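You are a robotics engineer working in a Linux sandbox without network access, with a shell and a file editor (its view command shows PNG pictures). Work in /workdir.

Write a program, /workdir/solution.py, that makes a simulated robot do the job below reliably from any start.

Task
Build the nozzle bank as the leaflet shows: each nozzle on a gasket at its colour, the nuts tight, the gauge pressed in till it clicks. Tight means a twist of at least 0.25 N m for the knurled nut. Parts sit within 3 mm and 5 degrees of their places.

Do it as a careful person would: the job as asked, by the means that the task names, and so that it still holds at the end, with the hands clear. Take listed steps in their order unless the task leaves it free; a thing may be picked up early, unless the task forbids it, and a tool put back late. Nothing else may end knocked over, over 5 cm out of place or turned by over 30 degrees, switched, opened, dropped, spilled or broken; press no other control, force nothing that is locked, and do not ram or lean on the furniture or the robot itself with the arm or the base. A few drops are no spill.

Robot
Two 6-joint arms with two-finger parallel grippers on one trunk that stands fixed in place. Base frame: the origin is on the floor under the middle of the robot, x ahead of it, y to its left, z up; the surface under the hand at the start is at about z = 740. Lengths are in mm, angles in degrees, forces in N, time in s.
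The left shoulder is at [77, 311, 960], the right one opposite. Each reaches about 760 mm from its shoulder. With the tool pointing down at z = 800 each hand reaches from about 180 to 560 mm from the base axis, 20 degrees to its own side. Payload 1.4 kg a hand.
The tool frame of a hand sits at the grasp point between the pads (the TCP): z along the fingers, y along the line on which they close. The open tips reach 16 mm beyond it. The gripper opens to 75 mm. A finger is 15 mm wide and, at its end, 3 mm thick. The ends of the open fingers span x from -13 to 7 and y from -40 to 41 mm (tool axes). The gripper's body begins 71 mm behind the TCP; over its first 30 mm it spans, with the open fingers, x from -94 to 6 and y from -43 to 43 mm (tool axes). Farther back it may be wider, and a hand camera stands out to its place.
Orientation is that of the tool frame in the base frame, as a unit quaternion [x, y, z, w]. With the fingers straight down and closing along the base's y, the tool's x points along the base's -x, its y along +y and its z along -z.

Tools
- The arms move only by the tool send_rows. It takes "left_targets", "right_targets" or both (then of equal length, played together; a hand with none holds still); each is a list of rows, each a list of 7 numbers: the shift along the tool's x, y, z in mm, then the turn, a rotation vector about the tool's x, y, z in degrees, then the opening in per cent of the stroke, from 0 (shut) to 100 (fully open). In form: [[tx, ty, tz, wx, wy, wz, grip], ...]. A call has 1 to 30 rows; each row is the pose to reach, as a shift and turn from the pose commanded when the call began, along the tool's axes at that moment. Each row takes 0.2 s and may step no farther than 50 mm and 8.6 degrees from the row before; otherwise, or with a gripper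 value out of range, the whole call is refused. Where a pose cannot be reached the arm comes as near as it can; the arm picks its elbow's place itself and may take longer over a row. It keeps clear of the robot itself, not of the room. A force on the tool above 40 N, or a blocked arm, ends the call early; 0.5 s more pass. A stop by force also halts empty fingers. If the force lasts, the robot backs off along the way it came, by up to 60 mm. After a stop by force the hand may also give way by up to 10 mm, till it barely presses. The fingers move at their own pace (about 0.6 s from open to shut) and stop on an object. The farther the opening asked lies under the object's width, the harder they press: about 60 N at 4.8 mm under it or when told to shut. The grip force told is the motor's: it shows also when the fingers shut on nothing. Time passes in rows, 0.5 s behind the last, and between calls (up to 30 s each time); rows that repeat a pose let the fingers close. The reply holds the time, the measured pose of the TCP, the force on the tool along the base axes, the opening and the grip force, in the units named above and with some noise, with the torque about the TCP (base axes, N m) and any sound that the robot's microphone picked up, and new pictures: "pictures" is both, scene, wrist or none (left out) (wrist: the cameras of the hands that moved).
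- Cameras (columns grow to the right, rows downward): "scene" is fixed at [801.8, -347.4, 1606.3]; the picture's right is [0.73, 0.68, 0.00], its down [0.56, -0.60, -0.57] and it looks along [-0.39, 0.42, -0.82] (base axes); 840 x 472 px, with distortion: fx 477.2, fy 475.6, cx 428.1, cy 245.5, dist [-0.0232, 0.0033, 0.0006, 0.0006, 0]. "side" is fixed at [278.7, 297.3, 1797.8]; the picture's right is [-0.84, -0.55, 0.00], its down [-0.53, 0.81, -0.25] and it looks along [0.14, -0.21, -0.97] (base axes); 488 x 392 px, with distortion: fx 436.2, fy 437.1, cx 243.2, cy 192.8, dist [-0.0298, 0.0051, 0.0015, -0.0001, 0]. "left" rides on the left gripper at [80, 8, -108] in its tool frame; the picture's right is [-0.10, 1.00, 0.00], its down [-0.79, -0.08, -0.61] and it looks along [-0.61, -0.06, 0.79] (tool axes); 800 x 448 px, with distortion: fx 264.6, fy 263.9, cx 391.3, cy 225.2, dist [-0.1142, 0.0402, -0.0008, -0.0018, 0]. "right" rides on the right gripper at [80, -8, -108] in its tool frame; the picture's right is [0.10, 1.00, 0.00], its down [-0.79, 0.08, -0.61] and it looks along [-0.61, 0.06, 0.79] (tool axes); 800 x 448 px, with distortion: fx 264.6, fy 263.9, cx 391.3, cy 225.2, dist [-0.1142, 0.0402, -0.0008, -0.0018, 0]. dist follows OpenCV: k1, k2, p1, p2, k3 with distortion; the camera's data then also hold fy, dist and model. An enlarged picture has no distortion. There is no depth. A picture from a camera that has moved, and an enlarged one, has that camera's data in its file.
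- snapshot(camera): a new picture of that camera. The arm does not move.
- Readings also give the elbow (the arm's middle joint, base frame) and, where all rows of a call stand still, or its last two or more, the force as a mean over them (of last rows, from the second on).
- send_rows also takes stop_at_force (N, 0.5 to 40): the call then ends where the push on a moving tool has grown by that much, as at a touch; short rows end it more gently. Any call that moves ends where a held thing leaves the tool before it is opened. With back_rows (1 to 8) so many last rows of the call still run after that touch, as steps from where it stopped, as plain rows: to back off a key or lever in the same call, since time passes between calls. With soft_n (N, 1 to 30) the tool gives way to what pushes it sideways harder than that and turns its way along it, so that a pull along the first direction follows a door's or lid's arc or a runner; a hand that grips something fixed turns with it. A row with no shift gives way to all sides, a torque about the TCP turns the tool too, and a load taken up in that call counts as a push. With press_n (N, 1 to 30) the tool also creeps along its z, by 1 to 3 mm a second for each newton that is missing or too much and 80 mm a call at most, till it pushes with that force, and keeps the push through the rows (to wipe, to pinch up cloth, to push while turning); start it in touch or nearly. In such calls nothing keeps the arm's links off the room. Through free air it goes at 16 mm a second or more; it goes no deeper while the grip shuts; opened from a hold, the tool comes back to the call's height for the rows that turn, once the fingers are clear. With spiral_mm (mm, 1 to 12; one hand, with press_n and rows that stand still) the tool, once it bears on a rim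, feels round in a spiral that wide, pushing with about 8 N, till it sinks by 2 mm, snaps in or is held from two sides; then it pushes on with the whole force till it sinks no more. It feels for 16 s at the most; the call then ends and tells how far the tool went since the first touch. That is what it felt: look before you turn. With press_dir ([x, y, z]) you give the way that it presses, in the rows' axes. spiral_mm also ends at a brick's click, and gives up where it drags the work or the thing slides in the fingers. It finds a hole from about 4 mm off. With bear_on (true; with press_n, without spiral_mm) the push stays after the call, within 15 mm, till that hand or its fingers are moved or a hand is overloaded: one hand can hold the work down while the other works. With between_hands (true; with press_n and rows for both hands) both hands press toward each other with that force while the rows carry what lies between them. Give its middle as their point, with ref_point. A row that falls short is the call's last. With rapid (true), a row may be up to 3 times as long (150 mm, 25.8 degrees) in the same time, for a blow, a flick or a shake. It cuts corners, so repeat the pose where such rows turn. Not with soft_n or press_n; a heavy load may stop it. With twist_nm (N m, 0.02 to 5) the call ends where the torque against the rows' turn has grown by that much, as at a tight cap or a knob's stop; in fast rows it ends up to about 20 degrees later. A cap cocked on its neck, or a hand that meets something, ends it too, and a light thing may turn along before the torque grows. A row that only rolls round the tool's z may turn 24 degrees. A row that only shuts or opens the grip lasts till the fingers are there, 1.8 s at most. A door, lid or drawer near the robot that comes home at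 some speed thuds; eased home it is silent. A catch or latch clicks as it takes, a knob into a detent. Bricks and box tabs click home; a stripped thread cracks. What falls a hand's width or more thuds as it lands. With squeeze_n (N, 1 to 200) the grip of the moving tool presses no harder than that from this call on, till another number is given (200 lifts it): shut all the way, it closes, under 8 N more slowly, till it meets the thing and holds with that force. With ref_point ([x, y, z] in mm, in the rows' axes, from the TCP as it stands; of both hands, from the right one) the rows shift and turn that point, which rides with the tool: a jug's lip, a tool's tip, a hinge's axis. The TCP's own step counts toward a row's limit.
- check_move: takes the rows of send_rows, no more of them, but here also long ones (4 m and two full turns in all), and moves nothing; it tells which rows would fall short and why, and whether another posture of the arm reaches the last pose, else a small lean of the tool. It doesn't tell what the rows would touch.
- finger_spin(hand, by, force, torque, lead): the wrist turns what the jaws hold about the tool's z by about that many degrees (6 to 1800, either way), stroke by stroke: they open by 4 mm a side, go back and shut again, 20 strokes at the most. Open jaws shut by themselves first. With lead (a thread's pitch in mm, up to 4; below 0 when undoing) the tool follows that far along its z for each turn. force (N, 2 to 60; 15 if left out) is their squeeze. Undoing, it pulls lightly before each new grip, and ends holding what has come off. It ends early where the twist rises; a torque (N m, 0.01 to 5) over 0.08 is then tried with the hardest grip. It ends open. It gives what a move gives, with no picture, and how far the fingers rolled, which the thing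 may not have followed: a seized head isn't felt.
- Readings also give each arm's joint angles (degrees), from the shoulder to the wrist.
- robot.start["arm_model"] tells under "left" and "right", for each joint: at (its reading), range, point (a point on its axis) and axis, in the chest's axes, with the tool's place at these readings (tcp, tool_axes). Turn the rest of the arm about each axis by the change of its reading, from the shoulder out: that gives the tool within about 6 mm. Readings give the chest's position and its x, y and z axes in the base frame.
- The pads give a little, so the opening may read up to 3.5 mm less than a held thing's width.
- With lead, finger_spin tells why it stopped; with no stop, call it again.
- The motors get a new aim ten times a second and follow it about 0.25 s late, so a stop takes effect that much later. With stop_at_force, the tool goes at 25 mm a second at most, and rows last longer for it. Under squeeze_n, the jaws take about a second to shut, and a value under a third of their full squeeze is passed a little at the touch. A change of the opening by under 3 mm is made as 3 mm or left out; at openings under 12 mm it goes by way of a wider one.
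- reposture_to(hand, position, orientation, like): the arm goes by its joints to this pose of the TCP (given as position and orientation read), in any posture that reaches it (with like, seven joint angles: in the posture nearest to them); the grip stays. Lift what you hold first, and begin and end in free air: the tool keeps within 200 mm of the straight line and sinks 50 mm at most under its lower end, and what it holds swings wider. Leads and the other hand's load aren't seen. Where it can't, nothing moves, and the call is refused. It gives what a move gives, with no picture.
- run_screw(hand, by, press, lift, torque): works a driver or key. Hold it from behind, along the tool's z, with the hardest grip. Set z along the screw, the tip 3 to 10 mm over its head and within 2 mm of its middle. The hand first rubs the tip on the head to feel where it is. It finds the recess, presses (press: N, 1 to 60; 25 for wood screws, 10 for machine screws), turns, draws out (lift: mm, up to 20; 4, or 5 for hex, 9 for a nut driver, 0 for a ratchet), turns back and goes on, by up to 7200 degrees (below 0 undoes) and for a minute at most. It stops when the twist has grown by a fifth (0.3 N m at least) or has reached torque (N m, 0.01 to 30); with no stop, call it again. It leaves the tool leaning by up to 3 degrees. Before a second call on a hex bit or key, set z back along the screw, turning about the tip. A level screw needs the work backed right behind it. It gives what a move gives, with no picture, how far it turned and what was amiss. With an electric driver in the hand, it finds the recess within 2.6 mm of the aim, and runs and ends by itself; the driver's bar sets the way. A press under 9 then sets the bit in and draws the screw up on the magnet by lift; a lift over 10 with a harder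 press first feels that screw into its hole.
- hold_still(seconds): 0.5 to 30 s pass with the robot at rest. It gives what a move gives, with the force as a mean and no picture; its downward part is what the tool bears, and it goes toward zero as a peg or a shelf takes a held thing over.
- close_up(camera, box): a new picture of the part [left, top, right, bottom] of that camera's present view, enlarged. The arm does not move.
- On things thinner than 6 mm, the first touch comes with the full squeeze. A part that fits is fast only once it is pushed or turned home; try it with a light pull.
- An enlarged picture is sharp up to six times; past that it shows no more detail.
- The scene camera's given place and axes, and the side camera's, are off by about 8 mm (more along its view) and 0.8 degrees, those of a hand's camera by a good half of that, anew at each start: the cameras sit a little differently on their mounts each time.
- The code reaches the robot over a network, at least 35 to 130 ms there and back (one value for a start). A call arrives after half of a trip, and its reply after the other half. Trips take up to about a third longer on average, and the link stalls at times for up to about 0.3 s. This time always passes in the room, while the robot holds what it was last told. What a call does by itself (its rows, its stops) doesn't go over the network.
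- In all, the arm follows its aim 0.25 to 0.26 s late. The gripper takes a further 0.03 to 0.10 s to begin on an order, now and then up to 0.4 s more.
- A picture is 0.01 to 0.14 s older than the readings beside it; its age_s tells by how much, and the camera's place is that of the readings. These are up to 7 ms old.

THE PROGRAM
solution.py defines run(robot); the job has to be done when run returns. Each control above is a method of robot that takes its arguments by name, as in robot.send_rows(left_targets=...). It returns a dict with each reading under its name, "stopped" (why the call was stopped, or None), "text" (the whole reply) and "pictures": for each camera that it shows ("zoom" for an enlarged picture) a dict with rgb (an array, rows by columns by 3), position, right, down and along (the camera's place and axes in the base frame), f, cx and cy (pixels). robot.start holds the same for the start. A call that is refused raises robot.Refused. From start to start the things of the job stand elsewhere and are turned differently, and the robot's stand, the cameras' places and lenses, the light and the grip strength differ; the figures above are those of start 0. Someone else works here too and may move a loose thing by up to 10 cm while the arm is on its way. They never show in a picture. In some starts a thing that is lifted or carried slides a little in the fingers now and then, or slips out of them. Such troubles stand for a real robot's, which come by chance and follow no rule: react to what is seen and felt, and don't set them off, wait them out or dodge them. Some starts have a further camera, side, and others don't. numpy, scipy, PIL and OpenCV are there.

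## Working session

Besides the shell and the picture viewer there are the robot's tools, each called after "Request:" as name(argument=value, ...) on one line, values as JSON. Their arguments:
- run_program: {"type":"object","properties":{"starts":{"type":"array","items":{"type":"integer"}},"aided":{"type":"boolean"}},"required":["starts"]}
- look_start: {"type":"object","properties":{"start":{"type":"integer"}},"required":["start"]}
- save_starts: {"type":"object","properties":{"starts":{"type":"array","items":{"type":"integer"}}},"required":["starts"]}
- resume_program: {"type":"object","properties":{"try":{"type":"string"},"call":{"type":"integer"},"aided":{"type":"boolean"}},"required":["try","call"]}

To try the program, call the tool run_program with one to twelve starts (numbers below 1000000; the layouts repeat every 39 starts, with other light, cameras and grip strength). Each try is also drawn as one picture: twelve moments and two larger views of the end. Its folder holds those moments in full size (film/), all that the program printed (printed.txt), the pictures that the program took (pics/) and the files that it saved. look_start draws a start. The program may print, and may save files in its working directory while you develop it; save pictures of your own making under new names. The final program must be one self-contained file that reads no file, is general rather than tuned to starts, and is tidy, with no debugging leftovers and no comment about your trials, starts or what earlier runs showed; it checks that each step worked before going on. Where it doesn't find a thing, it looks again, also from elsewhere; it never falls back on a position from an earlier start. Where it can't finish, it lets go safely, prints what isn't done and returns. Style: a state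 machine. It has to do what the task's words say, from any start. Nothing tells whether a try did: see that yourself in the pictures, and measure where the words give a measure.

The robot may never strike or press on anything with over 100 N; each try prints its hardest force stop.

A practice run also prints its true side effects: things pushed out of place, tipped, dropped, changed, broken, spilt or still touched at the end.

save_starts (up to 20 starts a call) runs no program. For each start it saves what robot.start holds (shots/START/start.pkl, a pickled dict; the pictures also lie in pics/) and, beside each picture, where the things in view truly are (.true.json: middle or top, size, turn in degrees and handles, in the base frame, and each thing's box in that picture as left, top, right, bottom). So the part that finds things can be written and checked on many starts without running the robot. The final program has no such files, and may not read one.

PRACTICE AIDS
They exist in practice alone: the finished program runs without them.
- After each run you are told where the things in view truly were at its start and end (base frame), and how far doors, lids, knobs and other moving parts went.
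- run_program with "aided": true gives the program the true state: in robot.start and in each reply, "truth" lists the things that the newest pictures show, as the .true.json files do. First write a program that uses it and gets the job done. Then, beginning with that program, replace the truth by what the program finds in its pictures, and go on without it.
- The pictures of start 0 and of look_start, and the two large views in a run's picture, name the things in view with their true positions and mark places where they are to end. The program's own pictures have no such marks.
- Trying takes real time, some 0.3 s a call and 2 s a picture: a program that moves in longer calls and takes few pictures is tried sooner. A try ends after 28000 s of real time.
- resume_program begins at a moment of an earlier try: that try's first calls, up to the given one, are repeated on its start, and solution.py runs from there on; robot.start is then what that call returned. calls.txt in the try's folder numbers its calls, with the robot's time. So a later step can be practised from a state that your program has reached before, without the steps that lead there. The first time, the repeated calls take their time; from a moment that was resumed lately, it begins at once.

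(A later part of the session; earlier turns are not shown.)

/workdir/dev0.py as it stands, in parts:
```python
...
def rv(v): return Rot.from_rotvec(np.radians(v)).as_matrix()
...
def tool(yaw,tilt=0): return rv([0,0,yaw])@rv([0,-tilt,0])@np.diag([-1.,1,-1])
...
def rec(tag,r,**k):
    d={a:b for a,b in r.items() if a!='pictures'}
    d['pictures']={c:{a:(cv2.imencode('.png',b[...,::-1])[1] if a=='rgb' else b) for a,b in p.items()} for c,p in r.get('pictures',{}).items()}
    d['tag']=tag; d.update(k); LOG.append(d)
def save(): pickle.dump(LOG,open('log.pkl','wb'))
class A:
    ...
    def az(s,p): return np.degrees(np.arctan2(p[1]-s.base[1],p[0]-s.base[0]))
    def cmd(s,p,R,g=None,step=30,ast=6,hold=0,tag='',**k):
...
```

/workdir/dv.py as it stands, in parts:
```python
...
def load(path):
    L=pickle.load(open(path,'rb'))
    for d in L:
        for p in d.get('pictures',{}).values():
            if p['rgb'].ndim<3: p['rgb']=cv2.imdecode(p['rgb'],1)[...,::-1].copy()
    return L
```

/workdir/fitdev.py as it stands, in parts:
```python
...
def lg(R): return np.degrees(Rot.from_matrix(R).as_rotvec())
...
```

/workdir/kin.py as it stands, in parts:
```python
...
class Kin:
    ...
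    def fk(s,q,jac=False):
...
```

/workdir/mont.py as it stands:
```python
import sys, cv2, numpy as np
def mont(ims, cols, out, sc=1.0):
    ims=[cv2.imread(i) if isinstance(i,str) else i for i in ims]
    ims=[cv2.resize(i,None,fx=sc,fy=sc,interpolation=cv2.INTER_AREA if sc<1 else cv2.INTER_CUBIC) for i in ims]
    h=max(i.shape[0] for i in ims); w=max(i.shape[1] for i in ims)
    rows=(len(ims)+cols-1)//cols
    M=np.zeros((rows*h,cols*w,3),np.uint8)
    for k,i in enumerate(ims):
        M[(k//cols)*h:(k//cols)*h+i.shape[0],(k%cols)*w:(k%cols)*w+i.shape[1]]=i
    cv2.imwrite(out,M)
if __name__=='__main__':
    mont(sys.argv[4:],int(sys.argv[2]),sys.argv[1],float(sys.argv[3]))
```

Request:
run_program(starts=[0], aided=true)

```text
start 0: the program ran to its end; ended at 24 s after 14 calls; force stops 0; side effects: none; picture: runs/007_start0/film.png
truly, at the start (base frame, mm): manifold block middle [567.0, 34.0, 778.0], turned -104.0 degrees; white gasket middle [450.0, 223.0, 759.0], turned -90.0 degrees; yellow nozzle middle [507.0, 263.0, 769.0], turned 171.0 degrees; white gasket middle [450.0, 161.0, 759.0], turned -90.0 degrees; blue nozzle middle [351.0, 421.0, 761.0], turned 52.0 degrees; white gasket middle [450.0, 2.0, 759.0], turned -90.0 degrees; green nozzle middle [291.0, 188.0, 761.0], turned 130.0 degrees; white gasket middle [450.0, -60.0, 759.0], turned -90.0 degrees; red nozzle middle [513.0, 393.0, 769.0], turned 28.0 degrees; knurled nut middle [414.0, -191.0, 758.0], turned 2.0 degrees; knurled nut middle [423.0, -276.0, 758.0], turned 81.0 degrees; knurled nut middle [522.0, -197.0, 758.0], turned -90.0 degrees; knurled nut middle [597.0, -271.0, 758.0], turned 143.0 degrees; vacuum gauge middle [353.0, -153.0, 759.0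], turned -28.0 degrees; nozzle bank board middle [568.0, 55.0, 754.0], turned -90.0 degrees
truly, at the end (base frame, mm): manifold block middle [546.0, 42.0, 778.0], turned -95.0 degrees; white gasket middle [450.0, 223.0, 759.0], turned -90.0 degrees; yellow nozzle middle [507.0, 263.0, 769.0], turned 171.0 degrees; white gasket middle [450.0, 161.0, 759.0], turned -90.0 degrees; blue nozzle middle [351.0, 421.0, 761.0], turned 52.0 degrees; white gasket middle [450.0, 2.0, 759.0], turned -90.0 degrees; green nozzle middle [291.0, 188.0, 761.0], turned 130.0 degrees; white gasket middle [450.0, -60.0, 759.0], turned -90.0 degrees; red nozzle middle [513.0, 393.0, 769.0], turned 27.0 degrees; knurled nut middle [414.0, -191.0, 758.0], turned 2.0 degrees; knurled nut middle [423.0, -276.0, 758.0], turned 81.0 degrees; knurled nut middle [522.0, -197.0, 758.0], turned -90.0 degrees; knurled nut middle [597.0, -271.0, 758.0], turned 143.0 degrees; vacuum gauge middle [353.0, -153.0, 759.0], turned -28.0 degrees; nozzle bank board middle [568.0, 55.0, 754.0], turned -90.0 degrees; nozzle bank leaflet middle [840.0, 97.0, 873.0], turned -89.0 degrees
a left t 3.8 cmd [553.3 121.3 900. ] err [0.2 0.2 6.1] rot [-0.4 -0.9 -0.3] F [-13.1   5.7  -3.2] M [ -2. -10.  -9.] w 75.0 q [19.9 49.2  0.  51.8 56.1 90.3  1.1] None
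b left t 5.0 cmd [593.3 121.3 830. ] err [-1.1 -3.6  8.2] rot [-0.1 -0.3  0.2] F [-14.    4.6  -0.6] M [-2. -3.  0.] w 75.0 q [18.9 65.3  0.  36.9 55.5 90.2  0.6] None
c left t 6.2 cmd [593.3 121.3 800. ] err [ 1.2 -4.7 13. ] rot [-0.2 -0.6  0.3] F [-1.3 -0.4  1.4] M [3. 6. 6.] w 75.0 q [18.9 66.   0.  41.4 49.9 90.2  0.6] None
grip left t 8.2 cmd [593.3 121.3 800. ] err [ 2.9  0.2 11.2] rot [ 0.5 -0.7  0.3] F [-3.5  1.5  1.1] M [13. -8. 10.] w 30.8 q [18.6 66.3  0.  41.2 49.9 90.7  0.2] None
lift left t 9.6 cmd [593.3 121.3 815. ] err [ 3.3  1.  -3.3] rot [ 0.5 -0.3  0.5] F [-9.9  2.9 -3.4] M [13. -9.  9.] w 30.8 q [18.5 67.3  0.  38.9 51.7 90.7  0.2] None
lift left t 11.0 cmd [593.3 121.3 830. ] err [ -1.9   2.7 -17.7] rot [1.  1.2 1.1] F [-12.1   4.4  -6.8] M [ 18. -17.  21.] w 30.8 q [18.5 67.7  0.  37.8 53.9 90.9  0.8] None
lift left t 12.4 cmd [593.3 121.3 845. ] err [ -3.    2.9 -32. ] rot [1.3 2.4 1.4] F [-7.7  2.8 -9.7] M [ 12. -25.  21.] w 30.8 q [18.5 70.   0.  32.7 57.9 90.9  1.1] None
lift left t 13.7 cmd [593.3 121.3 860. ] err [ -9.5   5.3 -42.2] rot [1.9 4.5 1.7] F [ -6.4   2.2 -11.6] M [ 14. -24.  30.] w 30.6 q [18.5 72.4  0.  26.6 63.9 90.9  1.5] None
lifted left t 15.1 cmd [593.3 121.3 860. ] err [ -9.5   5.3 -42.2] rot [1.9 4.5 1.7] F [ -7.7   1.9 -12.1] M [ 18. -22.  30.] w 30.6 q [18.5 72.4  0.  26.6 63.9 90.9  1.5] None
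down left t 16.7 cmd [593.3 121.3 805. ] err [-9.  5.  6.] rot [1.1 2.3 1.8] F [ 4.6 -2.6  3.4] M [ 9. -6. 27.] w 30.6 q [18.5 66.2  0.  40.8 53.5 90.8  1.5] None
drag left t 18.5 cmd [503.3 121.3 805. ] err [48.4  8.8 10.6] rot [-0.8 -9.4  4.9] F [13.4 -0.4 -2.1] M [-18. -10.  43.] w 30.4 q [20.3 44.5  0.  83.7 21.  95.1  4.8] None
relax left t 19.9 cmd [551.7 130.1 815.6] err [ 8.7  1.4 -3.1] rot [-0.6 -1.5  1.2] F [-0.6  2.1 -4.1] M [-25.   2.  10.] w 30.1 q [19.9 45.3  0.  83.6 18.7 95.4  5.5] None
open left t 22.3 cmd [551.7 130.1 815.6] err [ 9.1  2.3 -4.8] rot [-0.8 -1.4  1.7] F [1. 0. 0.] M [-4.  1.  6.] w 75.0 q [19.7 45.5  0.  83.6 18.5 95.5  6.1] None
up left t 23.6 cmd [551.7 130.1 915.6] err [-1.5 -1.1  5.6] rot [-0.1 -1.   0.4] F [-14.2   4.6  -4.1] M [ -6. -14.   9.] w 75.0 q [19.3 47.4  0.  51.6 58.  90.6  0.9] None
```

```bash
cd /workdir; cat dev0.py > solution.py; cat >> solution.py <<'E'

def run(robot):
    try:
        rec('start',robot.start)
        L,R=A(robot,'left'),A(robot,'right')
        b=[t for t in robot.start['truth'] if 'block' in t['name']][0]
        Rb=rv([0,0,b['yaw']]); o=np.array([*b['centre'][:2],748])-Rb@[9,0,0]
        p=o+Rb@[-12.1,4.4,0]
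        T=tool(L.az(p),25)
        L.cmd([p[0]-40,p[1],900],T,tag='a')
        L.cmd([p[0],p[1],830],T,tag='b')
        L.cmd([p[0],p[1],792],T,hold=2,pictures='wrist',tag='c')
        L.cmd(L.cp,T,g=0,hold=4,pictures='both',tag='grip')
        for k in range(8):
            L.cmd(L.cp+[0,0,15],T,hold=3,tag='lift',pictures='scene' if k>3 else 'none')
        L.cmd(L.cp+[-130,0,0],T,step=10,hold=3,pictures='both',tag='carry')
        L.cmd(L.cp+[-130,0,0],T,step=10,hold=3,pictures='both',tag='carry')
        L.cmd([*L.cp[:2],790],T,step=10,hold=3,pictures='both',tag='down')
        L.cmd(L.p,L.R,hold=2,tag='relax')
        L.cmd(L.cp,L.cR,g=100,hold=3,tag='open')
        L.cmd(L.cp+[0,0,100],T,pictures='both',tag='up')
    finally: save()
E
```

```text
(no output)
```

Request:
run_program(starts=[0], aided=true)

```text
start 0: the program ran to its end; ended at 35 s after 18 calls; force stops 0; side effects: none; picture: runs/008_start0/film.png
truly, at the start (base frame, mm): manifold block middle [567.0, 34.0, 778.0], turned -104.0 degrees; white gasket middle [450.0, 223.0, 759.0], turned -90.0 degrees; yellow nozzle middle [507.0, 263.0, 769.0], turned 171.0 degrees; white gasket middle [450.0, 161.0, 759.0], turned -90.0 degrees; blue nozzle middle [351.0, 421.0, 761.0], turned 52.0 degrees; white gasket middle [450.0, 2.0, 759.0], turned -90.0 degrees; green nozzle middle [291.0, 188.0, 761.0], turned 130.0 degrees; white gasket middle [450.0, -60.0, 759.0], turned -90.0 degrees; red nozzle middle [513.0, 393.0, 769.0], turned 28.0 degrees; knurled nut middle [414.0, -191.0, 758.0], turned 2.0 degrees; knurled nut middle [423.0, -276.0, 758.0], turned 81.0 degrees; knurled nut middle [522.0, -197.0, 758.0], turned -90.0 degrees; knurled nut middle [597.0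, -271.0, 758.0], turned 143.0 degrees; vacuum gauge middle [353.0, -153.0, 759.0], turned -28.0 degrees; nozzle bank board middle [568.0, 55.0, 754.0], turned -90.0 degrees
truly, at the end (base frame, mm): manifold block middle [271.0, 65.0, 771.0], turned -105.0 degrees; white gasket middle [450.0, 223.0, 759.0], turned -90.0 degrees; yellow nozzle middle [507.0, 263.0, 769.0], turned 171.0 degrees; white gasket middle [450.0, 161.0, 759.0], turned -90.0 degrees; blue nozzle middle [351.0, 421.0, 761.0], turned 52.0 degrees; white gasket middle [450.0, 2.0, 759.0], turned -90.0 degrees; green nozzle middle [260.0, 193.0, 761.0], turned 135.0 degrees; white gasket middle [450.0, -59.0, 759.0], turned -103.0 degrees; red nozzle middle [513.0, 393.0, 769.0], turned 27.0 degrees; knurled nut middle [414.0, -191.0, 758.0], turned 2.0 degrees; knurled nut middle [423.0, -276.0, 758.0], turned 81.0 degrees; knurled nut middle [522.0, -197.0, 758.0], turned -90.0 degrees; knurled nut middle [597.0, -271.0, 758.0], turned 143.0 degrees; vacuum gauge middle [353.0, -153.0, 759.0], turned -28.0 degrees; nozzle bank board middle [568.0, 55.0, 754.0], turned -90.0 degrees
  0.  45.  43.6 90.4  0.1] None
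lift left t 10.0 cmd [576.4  53.4 807. ] err [ 3.3 -0.8 -3.7] rot [ 0.  -0.7  0.2] F [-7.6  3.6 -3.1] M [-19. -13.  -1.] w 31.1 q [25.5 65.8  0.  44.6 44.  90.3  0.1] None
lift left t 11.3 cmd [576.4  53.4 822. ] err [  2.   -0.  -17.7] rot [ 0.  -0.2  0.6] F [-11.1   4.7  -7.7] M [-16. -12.   4.] w 31.1 q [25.5 65.8  0.  44.4 44.6 90.3  0.5] None
lift left t 12.7 cmd [576.4  53.4 837. ] err [ -2.1   1.2 -32.1] rot [0.6 1.7 1.2] F [ -7.1   3.8 -10.1] M [-21. -26.  12.] w 31.1 q [25.5 67.7  0.  40.  49.2 90.3  1.2] None
lift left t 14.1 cmd [576.4  53.4 852. ] err [-11.5   5.9 -45.7] rot [1.7 4.4 1.7] F [ -9.8   4.5 -12.2] M [-26. -33.  25.] w 31.1 q [25.4 68.4  0.  37.7 53.7 90.2  1.5] None
lift left t 15.4 cmd [576.4  53.4 867. ] err [-17.   10.2 -57.9] rot [2.8 6.5 1.4] F [ -6.9   3.  -14.5] M [-15. -31.  16.] w 31.1 q [25.3 70.1  0.  33.4 58.6 90.2  1.2] None
lift left t 16.8 cmd [576.4  53.4 882. ] err [-23.1  13.4 -64.7] rot [4.1 8.4 0.8] F [ -7.6   3.3 -15.5] M [  1. -19.   9.] w 31.1 q [25.4 72.7  0.  26.  65.7 90.3  0.5] None
lift left t 17.6 cmd [576.4  53.4 897. ] err [-20.7  12.3 -67.1] rot [3.9 7.8 0.6] F [ -4.8   2.4 -13.9] M [ -2. -28.   3.] w 31.1 q [25.4 74.4  0.  19.8 69.5 90.3  0.3] None
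lift left t 18.4 cmd [576.4  53.4 912. ] err [-23.   13.9 -80.2] rot [4.1 8.3 0.6] F [ -2.5   1.9 -14.8] M [  5. -20.   4.] w 31.1 q [25.3 74.3  0.  19.5 70.5 90.3  0.3] None
carry left t 22.2 cmd [446.4  53.4 912. ] err [-26.8  19.4 -71.5] rot [ 5.5  8.4 -0.3] F [  5.7  -4.2 -17.5] M [11. -1. -4.] w 31.1 q [32.9 35.1  0.  90.  40.2 93.1  6.4] None
carry left t 26.0 cmd [316.4  53.4 912. ] err [-23.8  23.5 -51.9] rot [ 6.   6.5 -0.4] F [  4.9  -5.4 -16.2] M [11. -4. -8.] w 31.1 q [ 45.4  12.3   0.  118.5  34.3  97.8  17.9] None
down left t 29.9 cmd [316.4  53.4 790. ] err [22.6  9.4  7.9] rot [ 1.5 -6.1  1.5] F [0.7 5.6 9.8] M [-12.  19.  -4.] w 12.7 q [ 44.5  20.9   0.  127.5   4.3 103.4  16.4] None
relax left t 31.3 cmd [339.   62.8 797.9] err [ 5.6 -0.4 -1. ] rot [-0.9 -2.4  0.5] F [-0.8  1.3  8.6] M [-1. 31.  1.] w 12.9 q [ 44.5  20.9   0.  129.    0.7 104.5  16.4] None
open left t 33.5 cmd [339.   62.8 797.9] err [ 1.6  2.2 -8.1] rot [-0.3 -1.3  0.4] F [-0.5  1.2  2.4] M [ 7. -5.  3.] w 74.8 q [ 44.4  21.8   0.  129.4   0.5 104.2  16.4] None
up left t 35.0 cmd [339.   62.8 897.9] err [ -5.8   4.2 -22.3] rot [ 0.3 -0.   0.3] F [-3.3  2.6 -2.8] M [-12.  -6.   8.] w 74.8 q [ 42.   11.3   0.  117.3  27.5  97.3  15.2] None
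```

```bash
cd /workdir; ls runs/008_start0/pics; python3 mont.py v/a.png 2 1 $(ls runs/008_start0/pics/*scene.png | tail -n 6 | head -4) $(ls runs/008_start0/pics/*left.png | tail -n 5 | head -4)
```

```text
000_left.json
000_left.png
000_right.json
000_right.png
000_scene.json
000_scene.png
000_side.json
000_side.png
004_left.json
004_left.png
005_left.json
005_left.png
005_scene.json
005_scene.png
011_scene.json
011_scene.png
012_scene.json
012_scene.png
013_scene.json
013_scene.png
014_scene.json
014_scene.png
015_left.json
015_left.png
015_scene.json
015_scene.png
016_left.json
016_left.png
016_scene.json
016_scene.png
017_left.json
017_left.png
017_scene.json
017_scene.png
020_left.json
020_left.png
020_scene.json
020_scene.png
```

View /workdir/v/a.png

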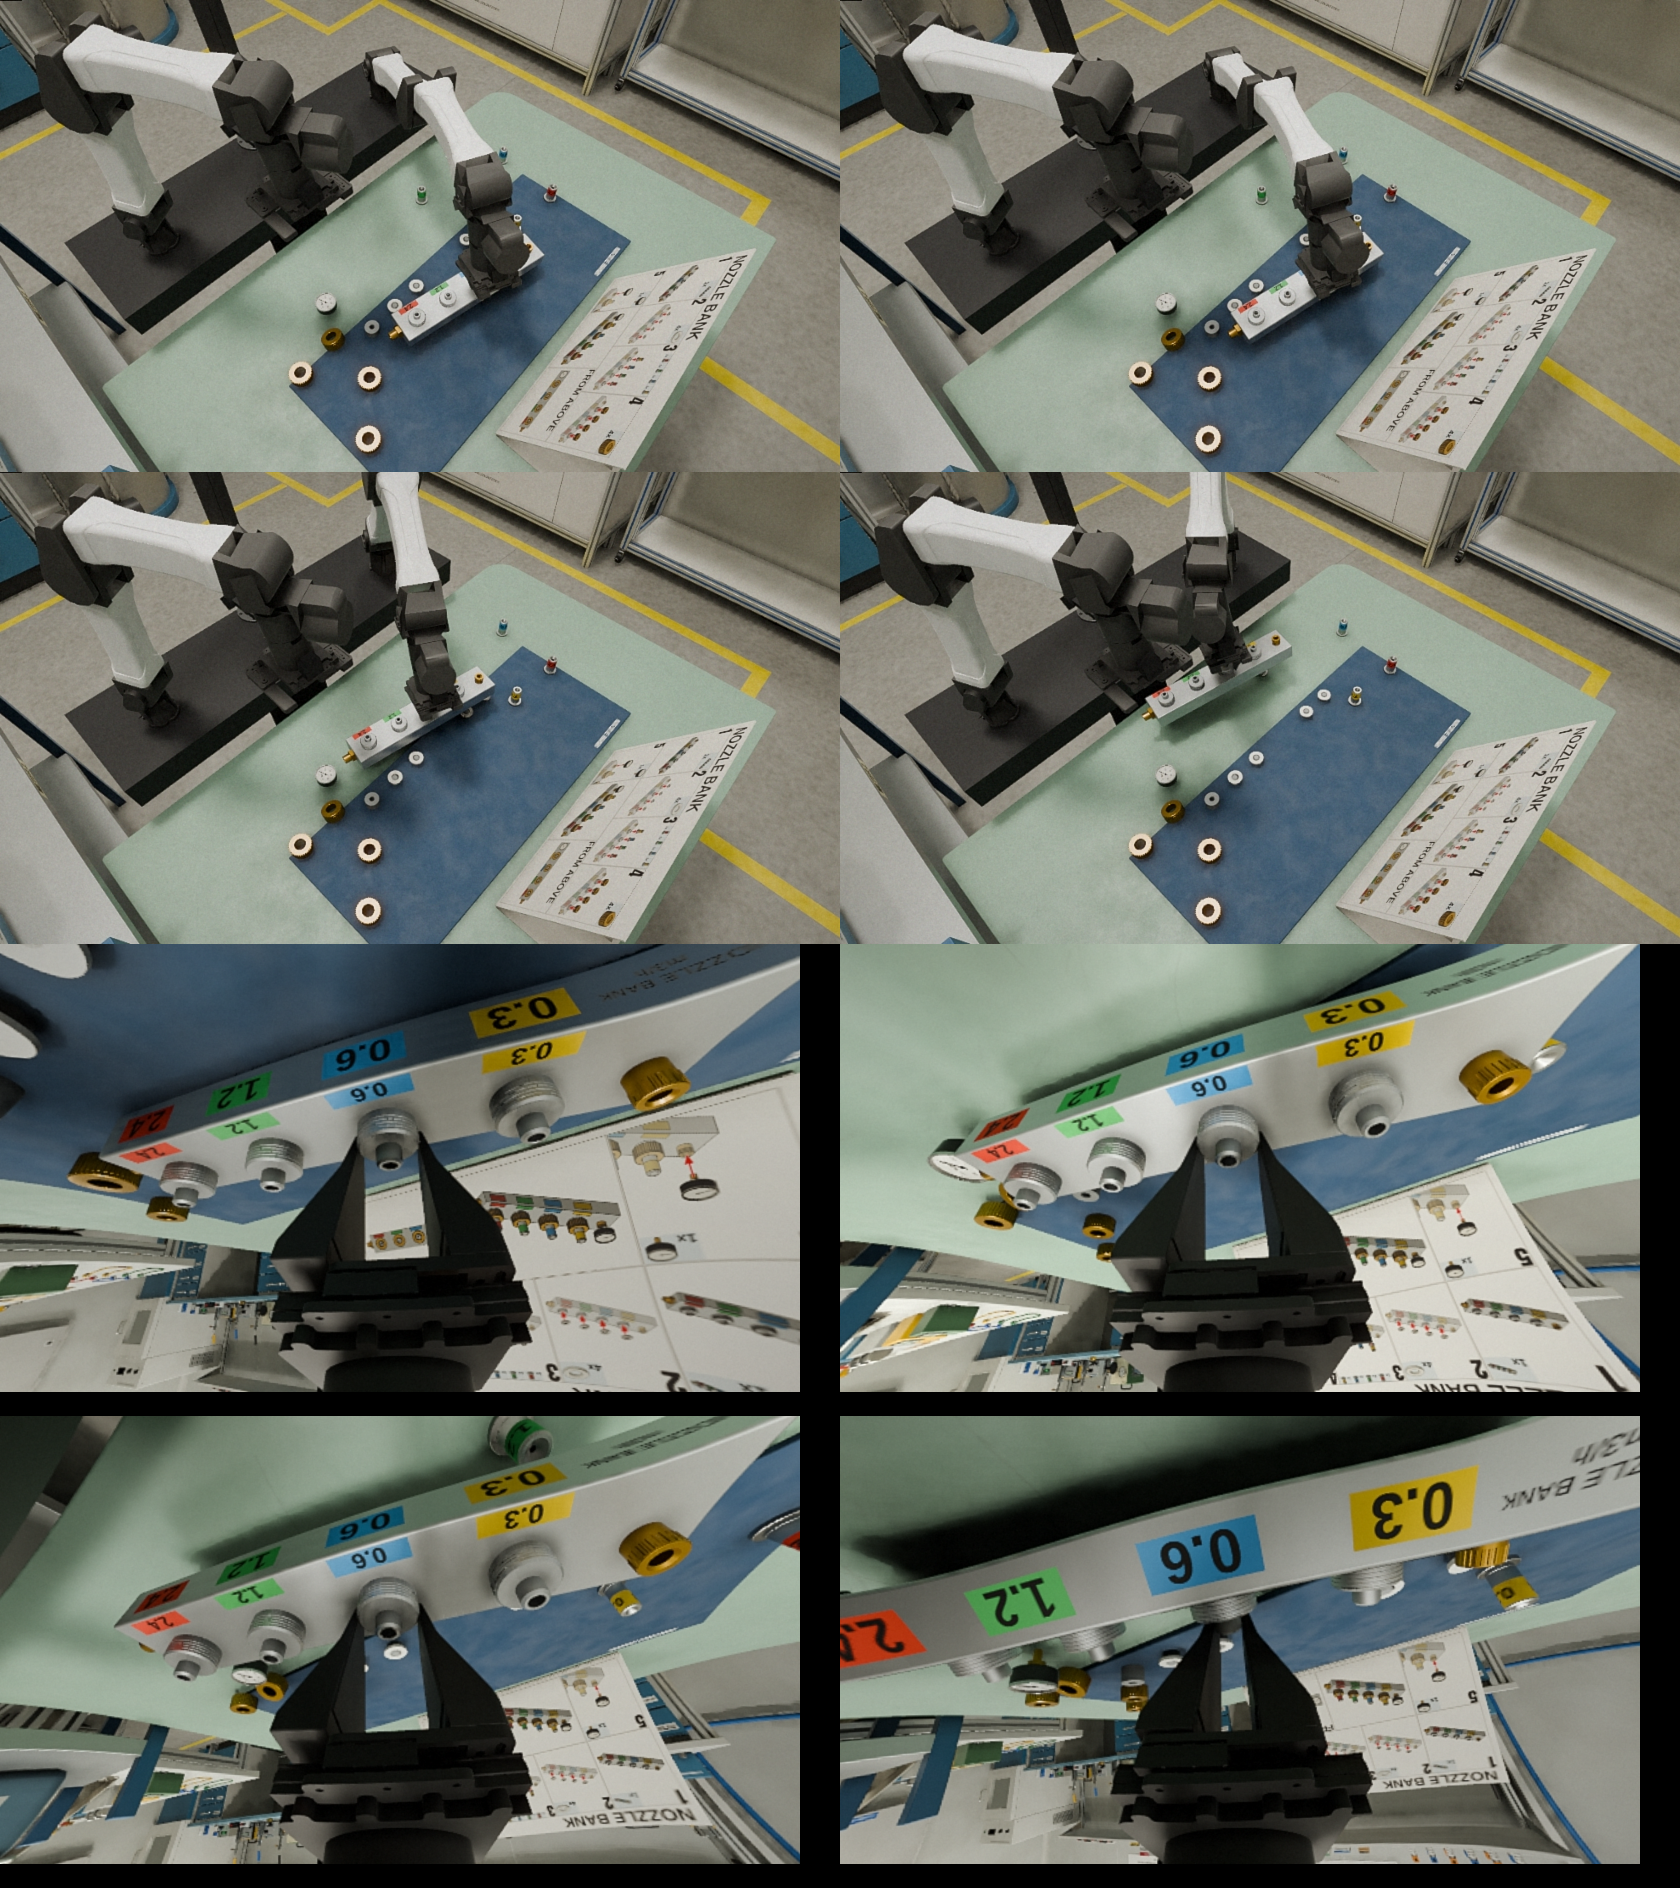

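```bash
cd /workdir; cat dv.py; cat > lay.py <<'E'
import json,glob,numpy as np,cv2
def truth(s):
    T=[]
    for f in glob.glob(f'shots/{s}/pics/*.true.json'):
        for t in json.load(open(f))['things']:
            if not any(u['name']==t['name'] and u['centre']==t['centre'] for u in T): T.append(t)
    return T
if __name__=='__main__':
  from mont import mont
  ims=[]
  for s in range(29):
    T=truth(s); im=np.full((230,340,3),235,np.uint8); P=lambda x,y:(int(170-(y-50)*.3),int(230-(x-80)*.3))
    cv2.rectangle(im,P(0,395),P(213,-395),(200,200,200),-1)
    for h in (300,-300): cv2.circle(im,P(60,h),int(470*.3),(180,180,180),1)
    T.sort(key=lambda t:-t['size'][0])
    for t in T:
        x,y,z=t['centre']; n=t['name']
        if 'leaflet' in n: continue
        if 'board' in n or 'block' in n:
            a=np.radians(t['yaw']); u=np.array([np.cos(a),np.sin(a)]); v=u[::-1]*[-1,1]; l,w=np.array(t['size'][:2])/2
            cv2.fillPoly(im,[np.array([P(*(np.array([x,y])+i*l*u+j*w*v)) for i,j in((1,1),(1,-1),(-1,-1),(-1,1))])],(220,180,150) if 'board' in n else (120,120,120))
            if 'block' in n: cv2.circle(im,P(*(np.array([x,y])+l*u)),4,(0,0,255),-1)
        else:
            c={'gasket':(255,255,255),'yellow':(0,200,255),'blue':(255,80,0),'green':(0,160,0),'red noz':(0,0,255),'nut':(0,100,140),'gauge':(0,0,0)}
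            cc=[c[k] for k in c if k in n]
            cv2.circle(im,P(x,y),int(t['size'][0]*.15+.5),cc[0] if cc else (255,0,255),-1)
            if t['tilt']>2: cv2.putText(im,str(t['tilt']),(P(x,y)[0]+6,P(x,y)[1]),0,.4,(200,0,200),1)
    cv2.putText(im,f'{s} n={len(T)}',(3,14),0,.5,(0,0,0),1); ims.append(im)
  mont(ims,5,'v/a.png')
E
python3 lay.py; python3 - <<'E'
import pickle
L=pickle.load(open('/workdir/runs/008_start0/log.pkl','rb'))
d=L[4]
for k,v in d.items():
    if k=='pictures':
        for c,p in v.items(): print(c,{a:b for a,b in p.items() if a!='rgb'})
    elif k!='truth': print(k,v)
print(L[0]['arm_model']['left'])
E
python3 t_kin.py runs/005_start21
```

```text
import pickle, cv2, numpy as np
from scipy.spatial.transform import Rotation as Rot
np.set_printoptions(precision=2,suppress=True,linewidth=200)
def load(path):
    L=pickle.load(open(path,'rb'))
    for d in L:
        for p in d.get('pictures',{}).values():
            if p['rgb'].ndim<3: p['rgb']=cv2.imdecode(p['rgb'],1)[...,::-1].copy()
    return L
stopped None
text time_s: 8.6
left_position: [579.8, 52.3, 802.6]
left_orientation: [0.214, 0.951, -0.047, 0.218]
left_force: [6.6, -3.5, 4.3]
left_mean force: [7.59, -3.26, 3.05]
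left_moment: [0.02, 0.19, -0.03]
left_grip_width: 31.1
left_finger_force: 60.1
left_joint angles: [25.6, 65.7, 0.0, 45.0, 43.6, 90.4, 0.1]
left_elbow: [295.0, 188.1, 1069.0]
right_position: [305.8, -131.1, 1011.8]
right_orientation: [-0.003, 1.0, 0.005, -0.001]
right_force: [-1.1, 0.8, 0.2]
right_mean force: [-0.01, -0.1, 0.1]
right_moment: [-0.03, -0.04, -0.03]
right_grip_width: 75.0
right_finger_force: 0.1
right_joint angles: [30.0, 14.2, 0.0, 81.3, 84.2, 89.4, 29.6]
right_elbow: [132.9, -257.8, 1216.0]
left joints allow a turn about the tool's z of: [120.0, -120.0]
chest position: [-0.1, -0.1, 960.0]
chest axes: [[1.0, 0.0, 0.0001], [0.0, 1.0, 0.0], [-0.0001, 0.0, 1.0]]
time_s 8.6
left_position [579.8, 52.3, 802.6]
left_orientation [0.214, 0.951, -0.047, 0.218]
left_force [6.6, -3.5, 4.3]
left_mean force [7.59, -3.26, 3.05]
left_moment [0.02, 0.19, -0.03]
left_grip_width 31.1
left_finger_force 60.1
left_joint angles [25.6, 65.7, 0.0, 45.0, 43.6, 90.4, 0.1]
left_elbow [295.0, 188.1, 1069.0]
right_position [305.8, -131.1, 1011.8]
right_orientation [-0.003, 1.0, 0.005, -0.001]
right_force [-1.1, 0.8, 0.2]
right_mean force [-0.01, -0.1, 0.1]
right_moment [-0.03, -0.04, -0.03]
right_grip_width 75.0
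right_finger_force 0.1
right_joint angles [30.0, 14.2, 0.0, 81.3, 84.2, 89.4, 29.6]
right_elbow [132.9, -257.8, 1216.0]
left joints allow a turn about the tool's z of [120.0, -120.0]
chest position [-0.1, -0.1, 960.0]
chest axes [[1.0, 0.0, 0.0001], [0.0, 1.0, 0.0], [-0.0001, 0.0, 1.0]]
scene {'position': array([ 801.8, -347.4, 1606.3]), 'right': array([0.7321, 0.6812, 0.    ]), 'down': array([ 0.5602, -0.602 , -0.569 ]), 'along': array([-0.3876,  0.4165, -0.8223]), 'f': 477.2, 'cx': 428.1, 'cy': 245.5, 'fy': 475.6, 'dist': array([-0.0232,  0.0033,  0.0006,  0.0006,  0.    ]), 'model': 'radial', 'age_s': 0.088}
left {'position': array([476.4, 109. , 864.1]), 'right': array([0.5031, 0.863 , 0.0454]), 'down': array([ 0.3675, -0.2612,  0.8926]), 'along': array([ 0.7823, -0.4323, -0.4485]), 'f': 264.6, 'cx': 391.3, 'cy': 225.2, 'fy': 263.9, 'dist': array([-0.1142,  0.0402, -0.0008, -0.0018,  0.    ]), 'model': 'radial', 'age_s': 0.085}
tag grip
hand left
cp [576.37385319  53.40878348 792.        ]
cR [[-0.81783934  0.43092893  0.38136475]
 [ 0.39055424  0.90238587 -0.18211843]
 [-0.42261826  0.         -0.90630779]]
{'at': [-32.69, 5.29, 0.0, 99.28, 75.68, 90.93, -32.37], 'range': [[-148.0, 173.0], [-88.0, 118.0], [0.0, 0.0], [2.0, 175.0], [-88.0, 88.0], [2.0, 178.0], [-118.0, 118.0]], 'point': [[60.0, 300.0, -40.9], [76.8, 310.8, 0.0], [76.8, 310.8, 0.0], [97.3, 323.9, 262.9], [309.6, 460.1, 259.3], [342.6, 481.3, 185.1], [308.9, 460.4, 150.0]], 'axis': [[0.0, 0.0, -1.0], [-0.5401, 0.8416, 0.0], [0.0, 0.0, 0.0], [-0.5401, 0.8416, 0.0], [-0.5401, 0.8416, 0.0], [0.8416, 0.5401, -0.0044], [0.0125, -0.0113, 0.9999]], 'slides': [False, False, False, False, False, False, False], 'tcp': [263.2, 461.6, 19.6], 'tool_axes': [[-0.9999, -0.0056, 0.0124], [-0.0054, 0.9999, 0.0113], [-0.0125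, 0.0113, -0.9999]]}
[  79.56    7.23 -106.65] [0.43 0.34 0.15] [[-0.0985, 0.9951, -0.0015], [-0.7869, -0.0788, -0.6121], [-0.6092, -0.0591, 0.7908]] fk err [0.42 0.1  0.13]
dq [0.05 0.13 0.17 0.1  0.04 0.06] [-0.03 -0.02  0.01  0.01 -0.02 -0.03]
left offs+mount rms rot [0.31 0.15 0.2 ] pos [0.75 1.25 1.22]
    off [ 0.28 -0.84  2.06 -2.52  0.32  0.78] mount [-0.13 -0.37 -0.91  2.36  0.19 -4.  ] sag [0. 0. 0. 0. 0. 0.] dir [0. 0. 0. 0. 0. 0.] base [0. 0. 0. 0. 0. 0.]
left +sag rms rot [0.26 0.13 0.2 ] pos [0.73 1.2  0.92]
    off [ 0.28 -1.94  1.56 -2.15  0.32  0.76] mount [-0.15 -0.3  -0.94  2.07  0.2  -1.32] sag [-0.    0.1   0.05  0.43  1.79 -0.02] dir [0. 0. 0. 0. 0. 0.] base [0. 0. 0. 0. 0. 0.]
left +dir rms rot [0.27 0.12 0.11] pos [0.62 1.24 0.88]
    off [ 0.31 -2.06  1.59 -1.96  0.33  0.77] mount [-0.15 -0.31 -0.94  2.24  0.21 -0.76] sag [-0.    0.11  0.01  0.33  2.09 -0.01] dir [-0.08  0.03  0.1  -0.02  0.   -0.13] base [0. 0. 0. 0. 0. 0.]
left +base rms rot [0.08 0.11 0.06] pos [0.75 0.77 0.59]
    off [ 0.04  0.38  0.51 -1.58 -0.21  0.46] mount [-0.13 -0.37 -1.08  1.98  0.4  -0.44] sag [0.   0.07 0.04 0.2  1.23 0.01] dir [-0.12  0.06  0.15 -0.02 -0.06 -0.08] base [-0.17 -1.56 -0.04 -2.35  0.47 -0.82]
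[  80.25   -7.22 -107.17] [0.41 0.25 0.26] [[0.0967, 0.9953, -0.0], [-0.7861, 0.0763, -0.6134], [-0.6105, 0.0593, 0.7898]] fk err [ 0.28 -0.17 -0.18]
dq [0.06 0.08 0.1  0.06 0.05 0.05] [-0.03  0.02 -0.06  0.06 -0.01 -0.02]
right offs+mount rms rot [0.23 0.2  0.18] pos [1.51 1.83 2.1 ]
    off [ 0.67 -0.97  3.12 -5.24  0.1  -1.09] mount [ 0.04 -0.66 -3.3  -4.74  1.21 -4.48] sag [0. 0. 0. 0. 0. 0.] dir [0. 0. 0. 0. 0. 0.] base [0. 0. 0. 0. 0. 0.]
right +sag rms rot [0.23 0.13 0.19] pos [1.24 1.81 1.33]
    off [ 0.67 -2.51  6.39 -4.41 -0.14 -1.16] mount [ 0.3  -0.73 -3.25 -4.19  1.13  1.24] sag [ 0.    0.13 -0.79  1.43  2.84  0.13] dir [0. 0. 0. 0. 0. 0.] base [0. 0. 0. 0. 0. 0.]
right +dir rms rot [0.23 0.12 0.16] pos [1.28 1.88 1.27]
    off [ 0.73 -2.37  6.97 -4.64 -0.12 -1.23] mount [ 0.31 -0.76 -3.13 -4.31  1.05  0.3 ] sag [ 0.    0.12 -0.86  1.47  2.13  0.14] dir [-0.08 -0.06 -0.1   0.02 -0.09  0.01] base [0. 0. 0. 0. 0. 0.]
right +base rms rot [0.08 0.09 0.08] pos [0.53 0.49 0.76]
    off [-0.09 -0.99  1.41 -2.44 -0.8  -2.8 ] mount [ 0.02 -0.61 -2.27 -5.91  0.07  3.67] sag [ 0.    0.08 -0.32  0.76  1.3  -0.02] dir [-0.16 -0.02 -0.01 -0.04 -0.07 -0.02] base [-0.44 -0.76 -0.09 -9.92  1.23 -5.23]
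```

View /workdir/v/a.png

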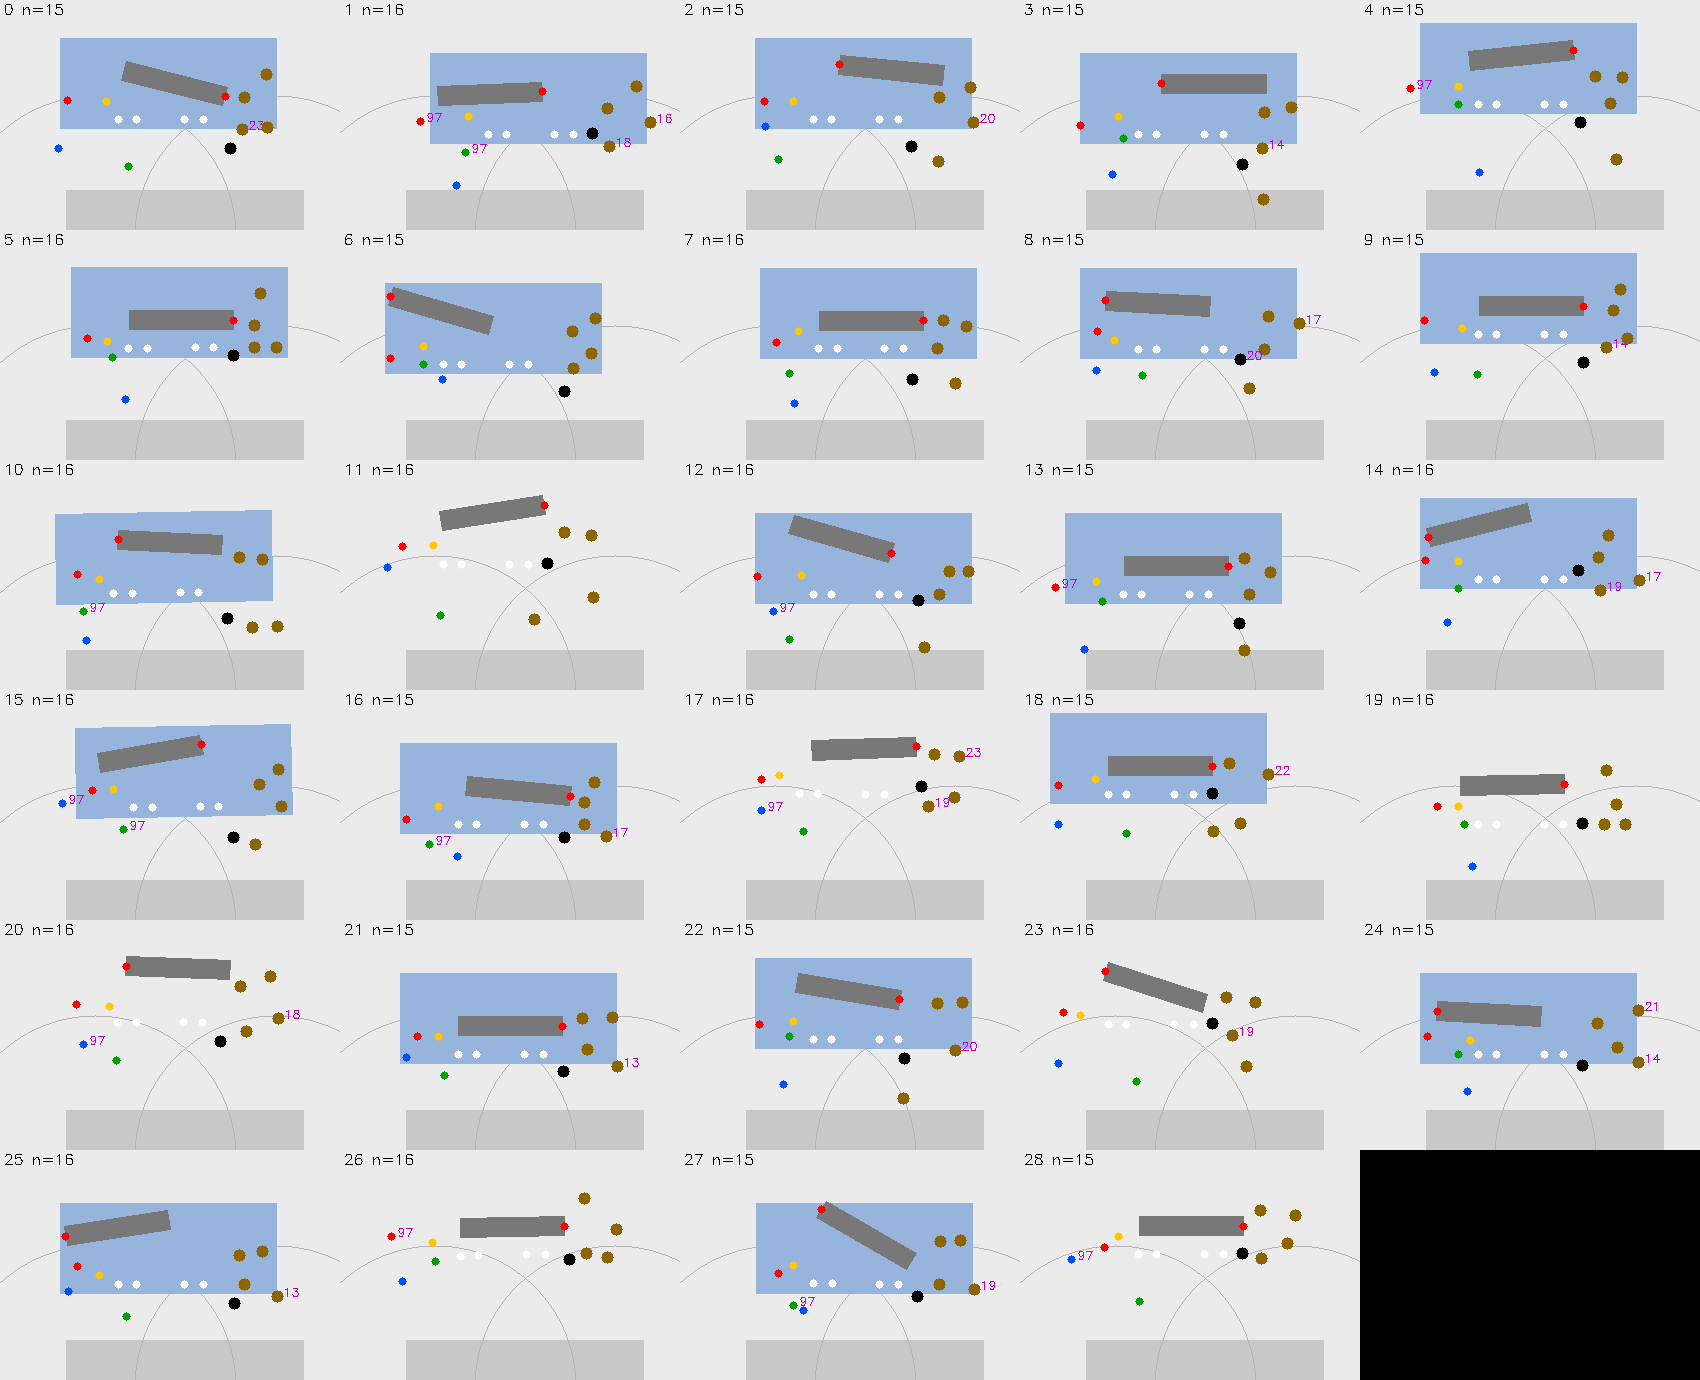

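```bash
cd /workdir; python3 - <<'E'
from fitdev import *
from kin import Kin
out,st=pickle.load(open('runs/005_start21/cal.pkl','rb'))
h='left'; K=Kin(st['arm_model'][h],np.array(st['chest position']))
for d,R,c,pose in [o for o in out if o[0]['hand']==h]:
    q=np.array(d[h+'_joint angles'])[[0,1,3,4,5,6]]; p=np.array(d[h+'_position']); Rt=Rot.from_quat(d[h+'_orientation']).as_matrix()
    pp,RR=K.fk(q)
    print(q,'cam',Rt.T@(c-p),'fk',pp-p,lg(RR@Rt.T),d['chest position'],d['chest axes'][2])
L=load('runs/006_start21/log.pkl')
for d in L[1:8]:
    for c,p in d['pictures'].items(): print(d['tag'],c,{a:b for a,b in p.items() if a!='rgb'})
print(L[3]['text'])
E
```

```text
[ 22.8   9.4 104.3  55.1  93.4  18.8] cam [  79.89    7.16 -106.73] fk [ 0.   -0.1   0.15] [-0.01  0.05  0.03] [-0.0, -0.1, 960.1] [0.0, 0.0, 1.0]
[19.5 17.9 97.3 75.4 91.2 -2.2] cam [  79.44    6.91 -106.68] fk [-0.1  -0.12  0.06] [ 0.03  0.09 -0.04] [-0.0, -0.1, 960.1] [0.0, 0.0, 1.0]
[ 29.   12.4 106.1  50.1  90.3   2.2] cam [  79.77    6.85 -106.77] fk [ 0.17 -0.08 -0.01] [ 0.07 -0.05  0.09] [-0.0, -0.1, 960.1] [0.0, 0.0, 1.0]
[ 37.8  27.1  83.5  73.   99.1 -64.9] cam [  78.77    8.1  -106.73] fk [ 0.59 -0.23  0.31] [-0.11 -0.05  0.05] [-0.0, -0.1, 960.1] [0.0, 0.0, 1.0]
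[ 38.4  12.  105.2  49.4  90.6   1.1] cam [  79.8     7.25 -106.5 ] fk [ 0.12  0.3  -0.07] [ 0.03 -0.07  0.02] [-0.0, -0.1, 960.1] [0.0, 0.0, 1.0]
[ 44.9  38.3  80.8  61.5  91.6 -54. ] cam [  79.12    7.88 -106.48] fk [-0.17 -0.17  0.19] [-0.01  0.07  0.02] [-0.0, -0.1, 960.1] [0.0, 0.0, 1.0]
[ 24.7   8.5 108.1  53.2  91.2   5.6] cam [  79.61    6.99 -106.58] fk [ 0.22 -0.24  0.42] [-0.03 -0.05 -0.03] [-0.0, -0.1, 960.1] [0.0, 0.0, 1.0]
[ 13.5  22.4 107.6  52.4  87.6  50.7] cam [  80.3     7.47 -106.71] fk [-0.2  -0.44 -0.01] [-0.07 -0.03 -0.08] [-0.0, -0.1, 960.1] [0.0, 0.0, 1.0]
[40.3 48.9 59.6 67.7 89.2 -9.1] cam [  79.02    7.3  -106.54] fk [-0.11 -0.09 -0.02] [ 0.03 -0.02  0.02] [-0.0, -0.1, 960.1] [0.0, 0.0, 1.0]
[ 22.6  11.3 119.   45.3  85.4 -44.9] cam [  79.31    7.4  -106.65] fk [-0.16  0.43  0.01] [ 0.04  0.05 -0.04] [-0.0, -0.1, 960.1] [0.0, 0.0, 1.0]
[36.4 31.3 93.1 32.7 87.2 -6.3] cam [  79.73    6.97 -106.37] fk [-0.11 -0.26 -0.18] [0.04 0.05 0.08] [-0.0, -0.1, 960.1] [0.0, 0.0, 1.0]
[ 36.5  -0.7 120.3  43.7 100.9  33.7] cam [  80.3     6.87 -106.93] fk [-0.03  0.06  0.07] [ 0.09 -0.03 -0.01] [-0.0, -0.1, 960.1] [0.0, 0.0, 1.0]
[ 19.1  -6.1 128.1  51.2  90.8   0.6] cam [  79.75    7.17 -106.62] fk [-0.13  0.19  0.03] [0.08 0.03 0.01] [-0.0, -0.1, 960.1] [0.0, 0.0, 1.0]
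[25.2 34.7 75.7 79.7 83.7 31.5] cam [  79.57    7.13 -106.63] fk [ 0.17 -0.28  0.28] [-0.05 -0.07 -0.05] [-0.0, -0.1, 960.1] [0.0, 0.0, 1.0]
[ 29.5   9.4 112.7  57.3  89.7  10.6] cam [  79.44    6.98 -106.48] fk [ 0.04 -0.23  0.08] [-0.03  0.01 -0.01] [-0.0, -0.1, 960.1] [0.0, 0.0, 1.0]
[ 30.2  35.1  85.3  55.   87.3 -38.3] cam [  79.22    7.35 -106.58] fk [-0.36  0.2  -0.24] [0.11 0.11 0.02] [-0.0, -0.1, 960.1] [0.0, 0.0, 1.0]
[ 26.9  -3.1 125.   38.6  92.9   8.7] cam [  79.95    6.99 -106.74] fk [ 0.27 -0.43  0.1 ] [-0.12  0.05  0.04] [-0.0, -0.1, 960.1] [0.0, 0.0, 1.0]
[ 31.3  17.5  99.6  49.3  86.4 -17.1] cam [  79.45    7.42 -106.63] fk [-0.11 -0.18  0.34] [ 0.01 -0.08 -0.02] [-0.0, -0.1, 960.1] [0.0, 0.0, 1.0]
[ 9.  31.  91.1 61.9 89.6  0.2] cam [  79.33    6.84 -106.83] fk [-0.1  -0.15  0.18] [0.04 0.12 0.06] [-0.0, -0.1, 960.1] [0.0, 0.0, 1.0]
[ 6.3 35.1 77.  69.4 89.1 29.6] cam [  80.3     6.95 -106.67] fk [-0.22  0.03  0.06] [0.06 0.   0.  ] [-0.0, -0.1, 960.1] [0.0, 0.0, 1.0]
[ 8.7 31.9 78.  72.9 90.  -9.1] cam [  79.82    6.93 -106.75] fk [-0.08 -0.02  0.17] [-0.02 -0.06  0.04] [-0.0, -0.1, 960.1] [0.0, 0.0, 1.0]
[ 27.1  61.1  38.7  76.5  84.1 -67. ] cam [  79.03    7.74 -106.39] fk [ 0.31 -0.47  0.04] [-0.02 -0.12 -0.05] [-0.0, -0.1, 960.1] [0.0, 0.0, 1.0]
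[ 25.1   6.3 115.1  39.8  86.1  -9.5] cam [  79.73    7.08 -106.6 ] fk [0.17 0.06 0.17] [-0.06 -0.    0.04] [-0.0, -0.1, 960.1] [0.0, 0.0, 1.0]
[ 17.7  22.3  94.3  68.8 103.1 -65.4] cam [  78.74    7.76 -106.96] fk [0.42 0.1  0.13] [ 0.02 -0.04  0.07] [-0.0, -0.1, 960.1] [0.0, 0.0, 1.0]
fing left {'position': array([ 220.8,  335.5, 1015.1]), 'right': array([ 0.08,  1.  , -0.04]), 'down': array([ 0.97, -0.07,  0.23]), 'along': array([ 0.22, -0.06, -0.97]), 'f': 264.6, 'cx': 391.3, 'cy': 225.2, 'fy': 263.9, 'dist': array([-0.11,  0.04, -0.  , -0.  ,  0.  ]), 'model': 'radial', 'age_s': 0.108}
fingz zoom {'position': array([ 220.8,  335.5, 1015.1]), 'right': array([ 0.08,  1.  , -0.04]), 'down': array([ 0.97, -0.07,  0.23]), 'along': array([ 0.22, -0.06, -0.97]), 'f': 553.7, 'cx': 398.5, 'cy': 166.5, 'age_s': 0.098}
fing left {'position': array([ 220.8,  335.2, 1014.4]), 'right': array([ 0.08,  1.  , -0.04]), 'down': array([ 0.97, -0.07,  0.23]), 'along': array([ 0.22, -0.06, -0.97]), 'f': 264.6, 'cx': 391.3, 'cy': 225.2, 'fy': 263.9, 'dist': array([-0.11,  0.04, -0.  , -0.  ,  0.  ]), 'model': 'radial', 'age_s': 0.116}
fingz zoom {'position': array([ 220.8,  335.2, 1014.4]), 'right': array([ 0.08,  1.  , -0.04]), 'down': array([ 0.97, -0.07,  0.23]), 'along': array([ 0.22, -0.06, -0.97]), 'f': 553.7, 'cx': 398.5, 'cy': 166.5, 'age_s': 0.106}
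fing left {'position': array([ 220.5,  336. , 1014.4]), 'right': array([ 0.09,  1.  , -0.04]), 'down': array([ 0.97, -0.07,  0.23]), 'along': array([ 0.22, -0.06, -0.97]), 'f': 264.6, 'cx': 391.3, 'cy': 225.2, 'fy': 263.9, 'dist': array([-0.11,  0.04, -0.  , -0.  ,  0.  ]), 'model': 'radial', 'age_s': 0.123}
fingz zoom {'position': array([ 220.5,  336. , 1014.4]), 'right': array([ 0.09,  1.  , -0.04]), 'down': array([ 0.97, -0.07,  0.23]), 'along': array([ 0.22, -0.06, -0.97]), 'f': 553.7, 'cx': 398.5, 'cy': 166.5, 'age_s': 0.127}
2.09 times; it has an f, cx and cy of its own
```

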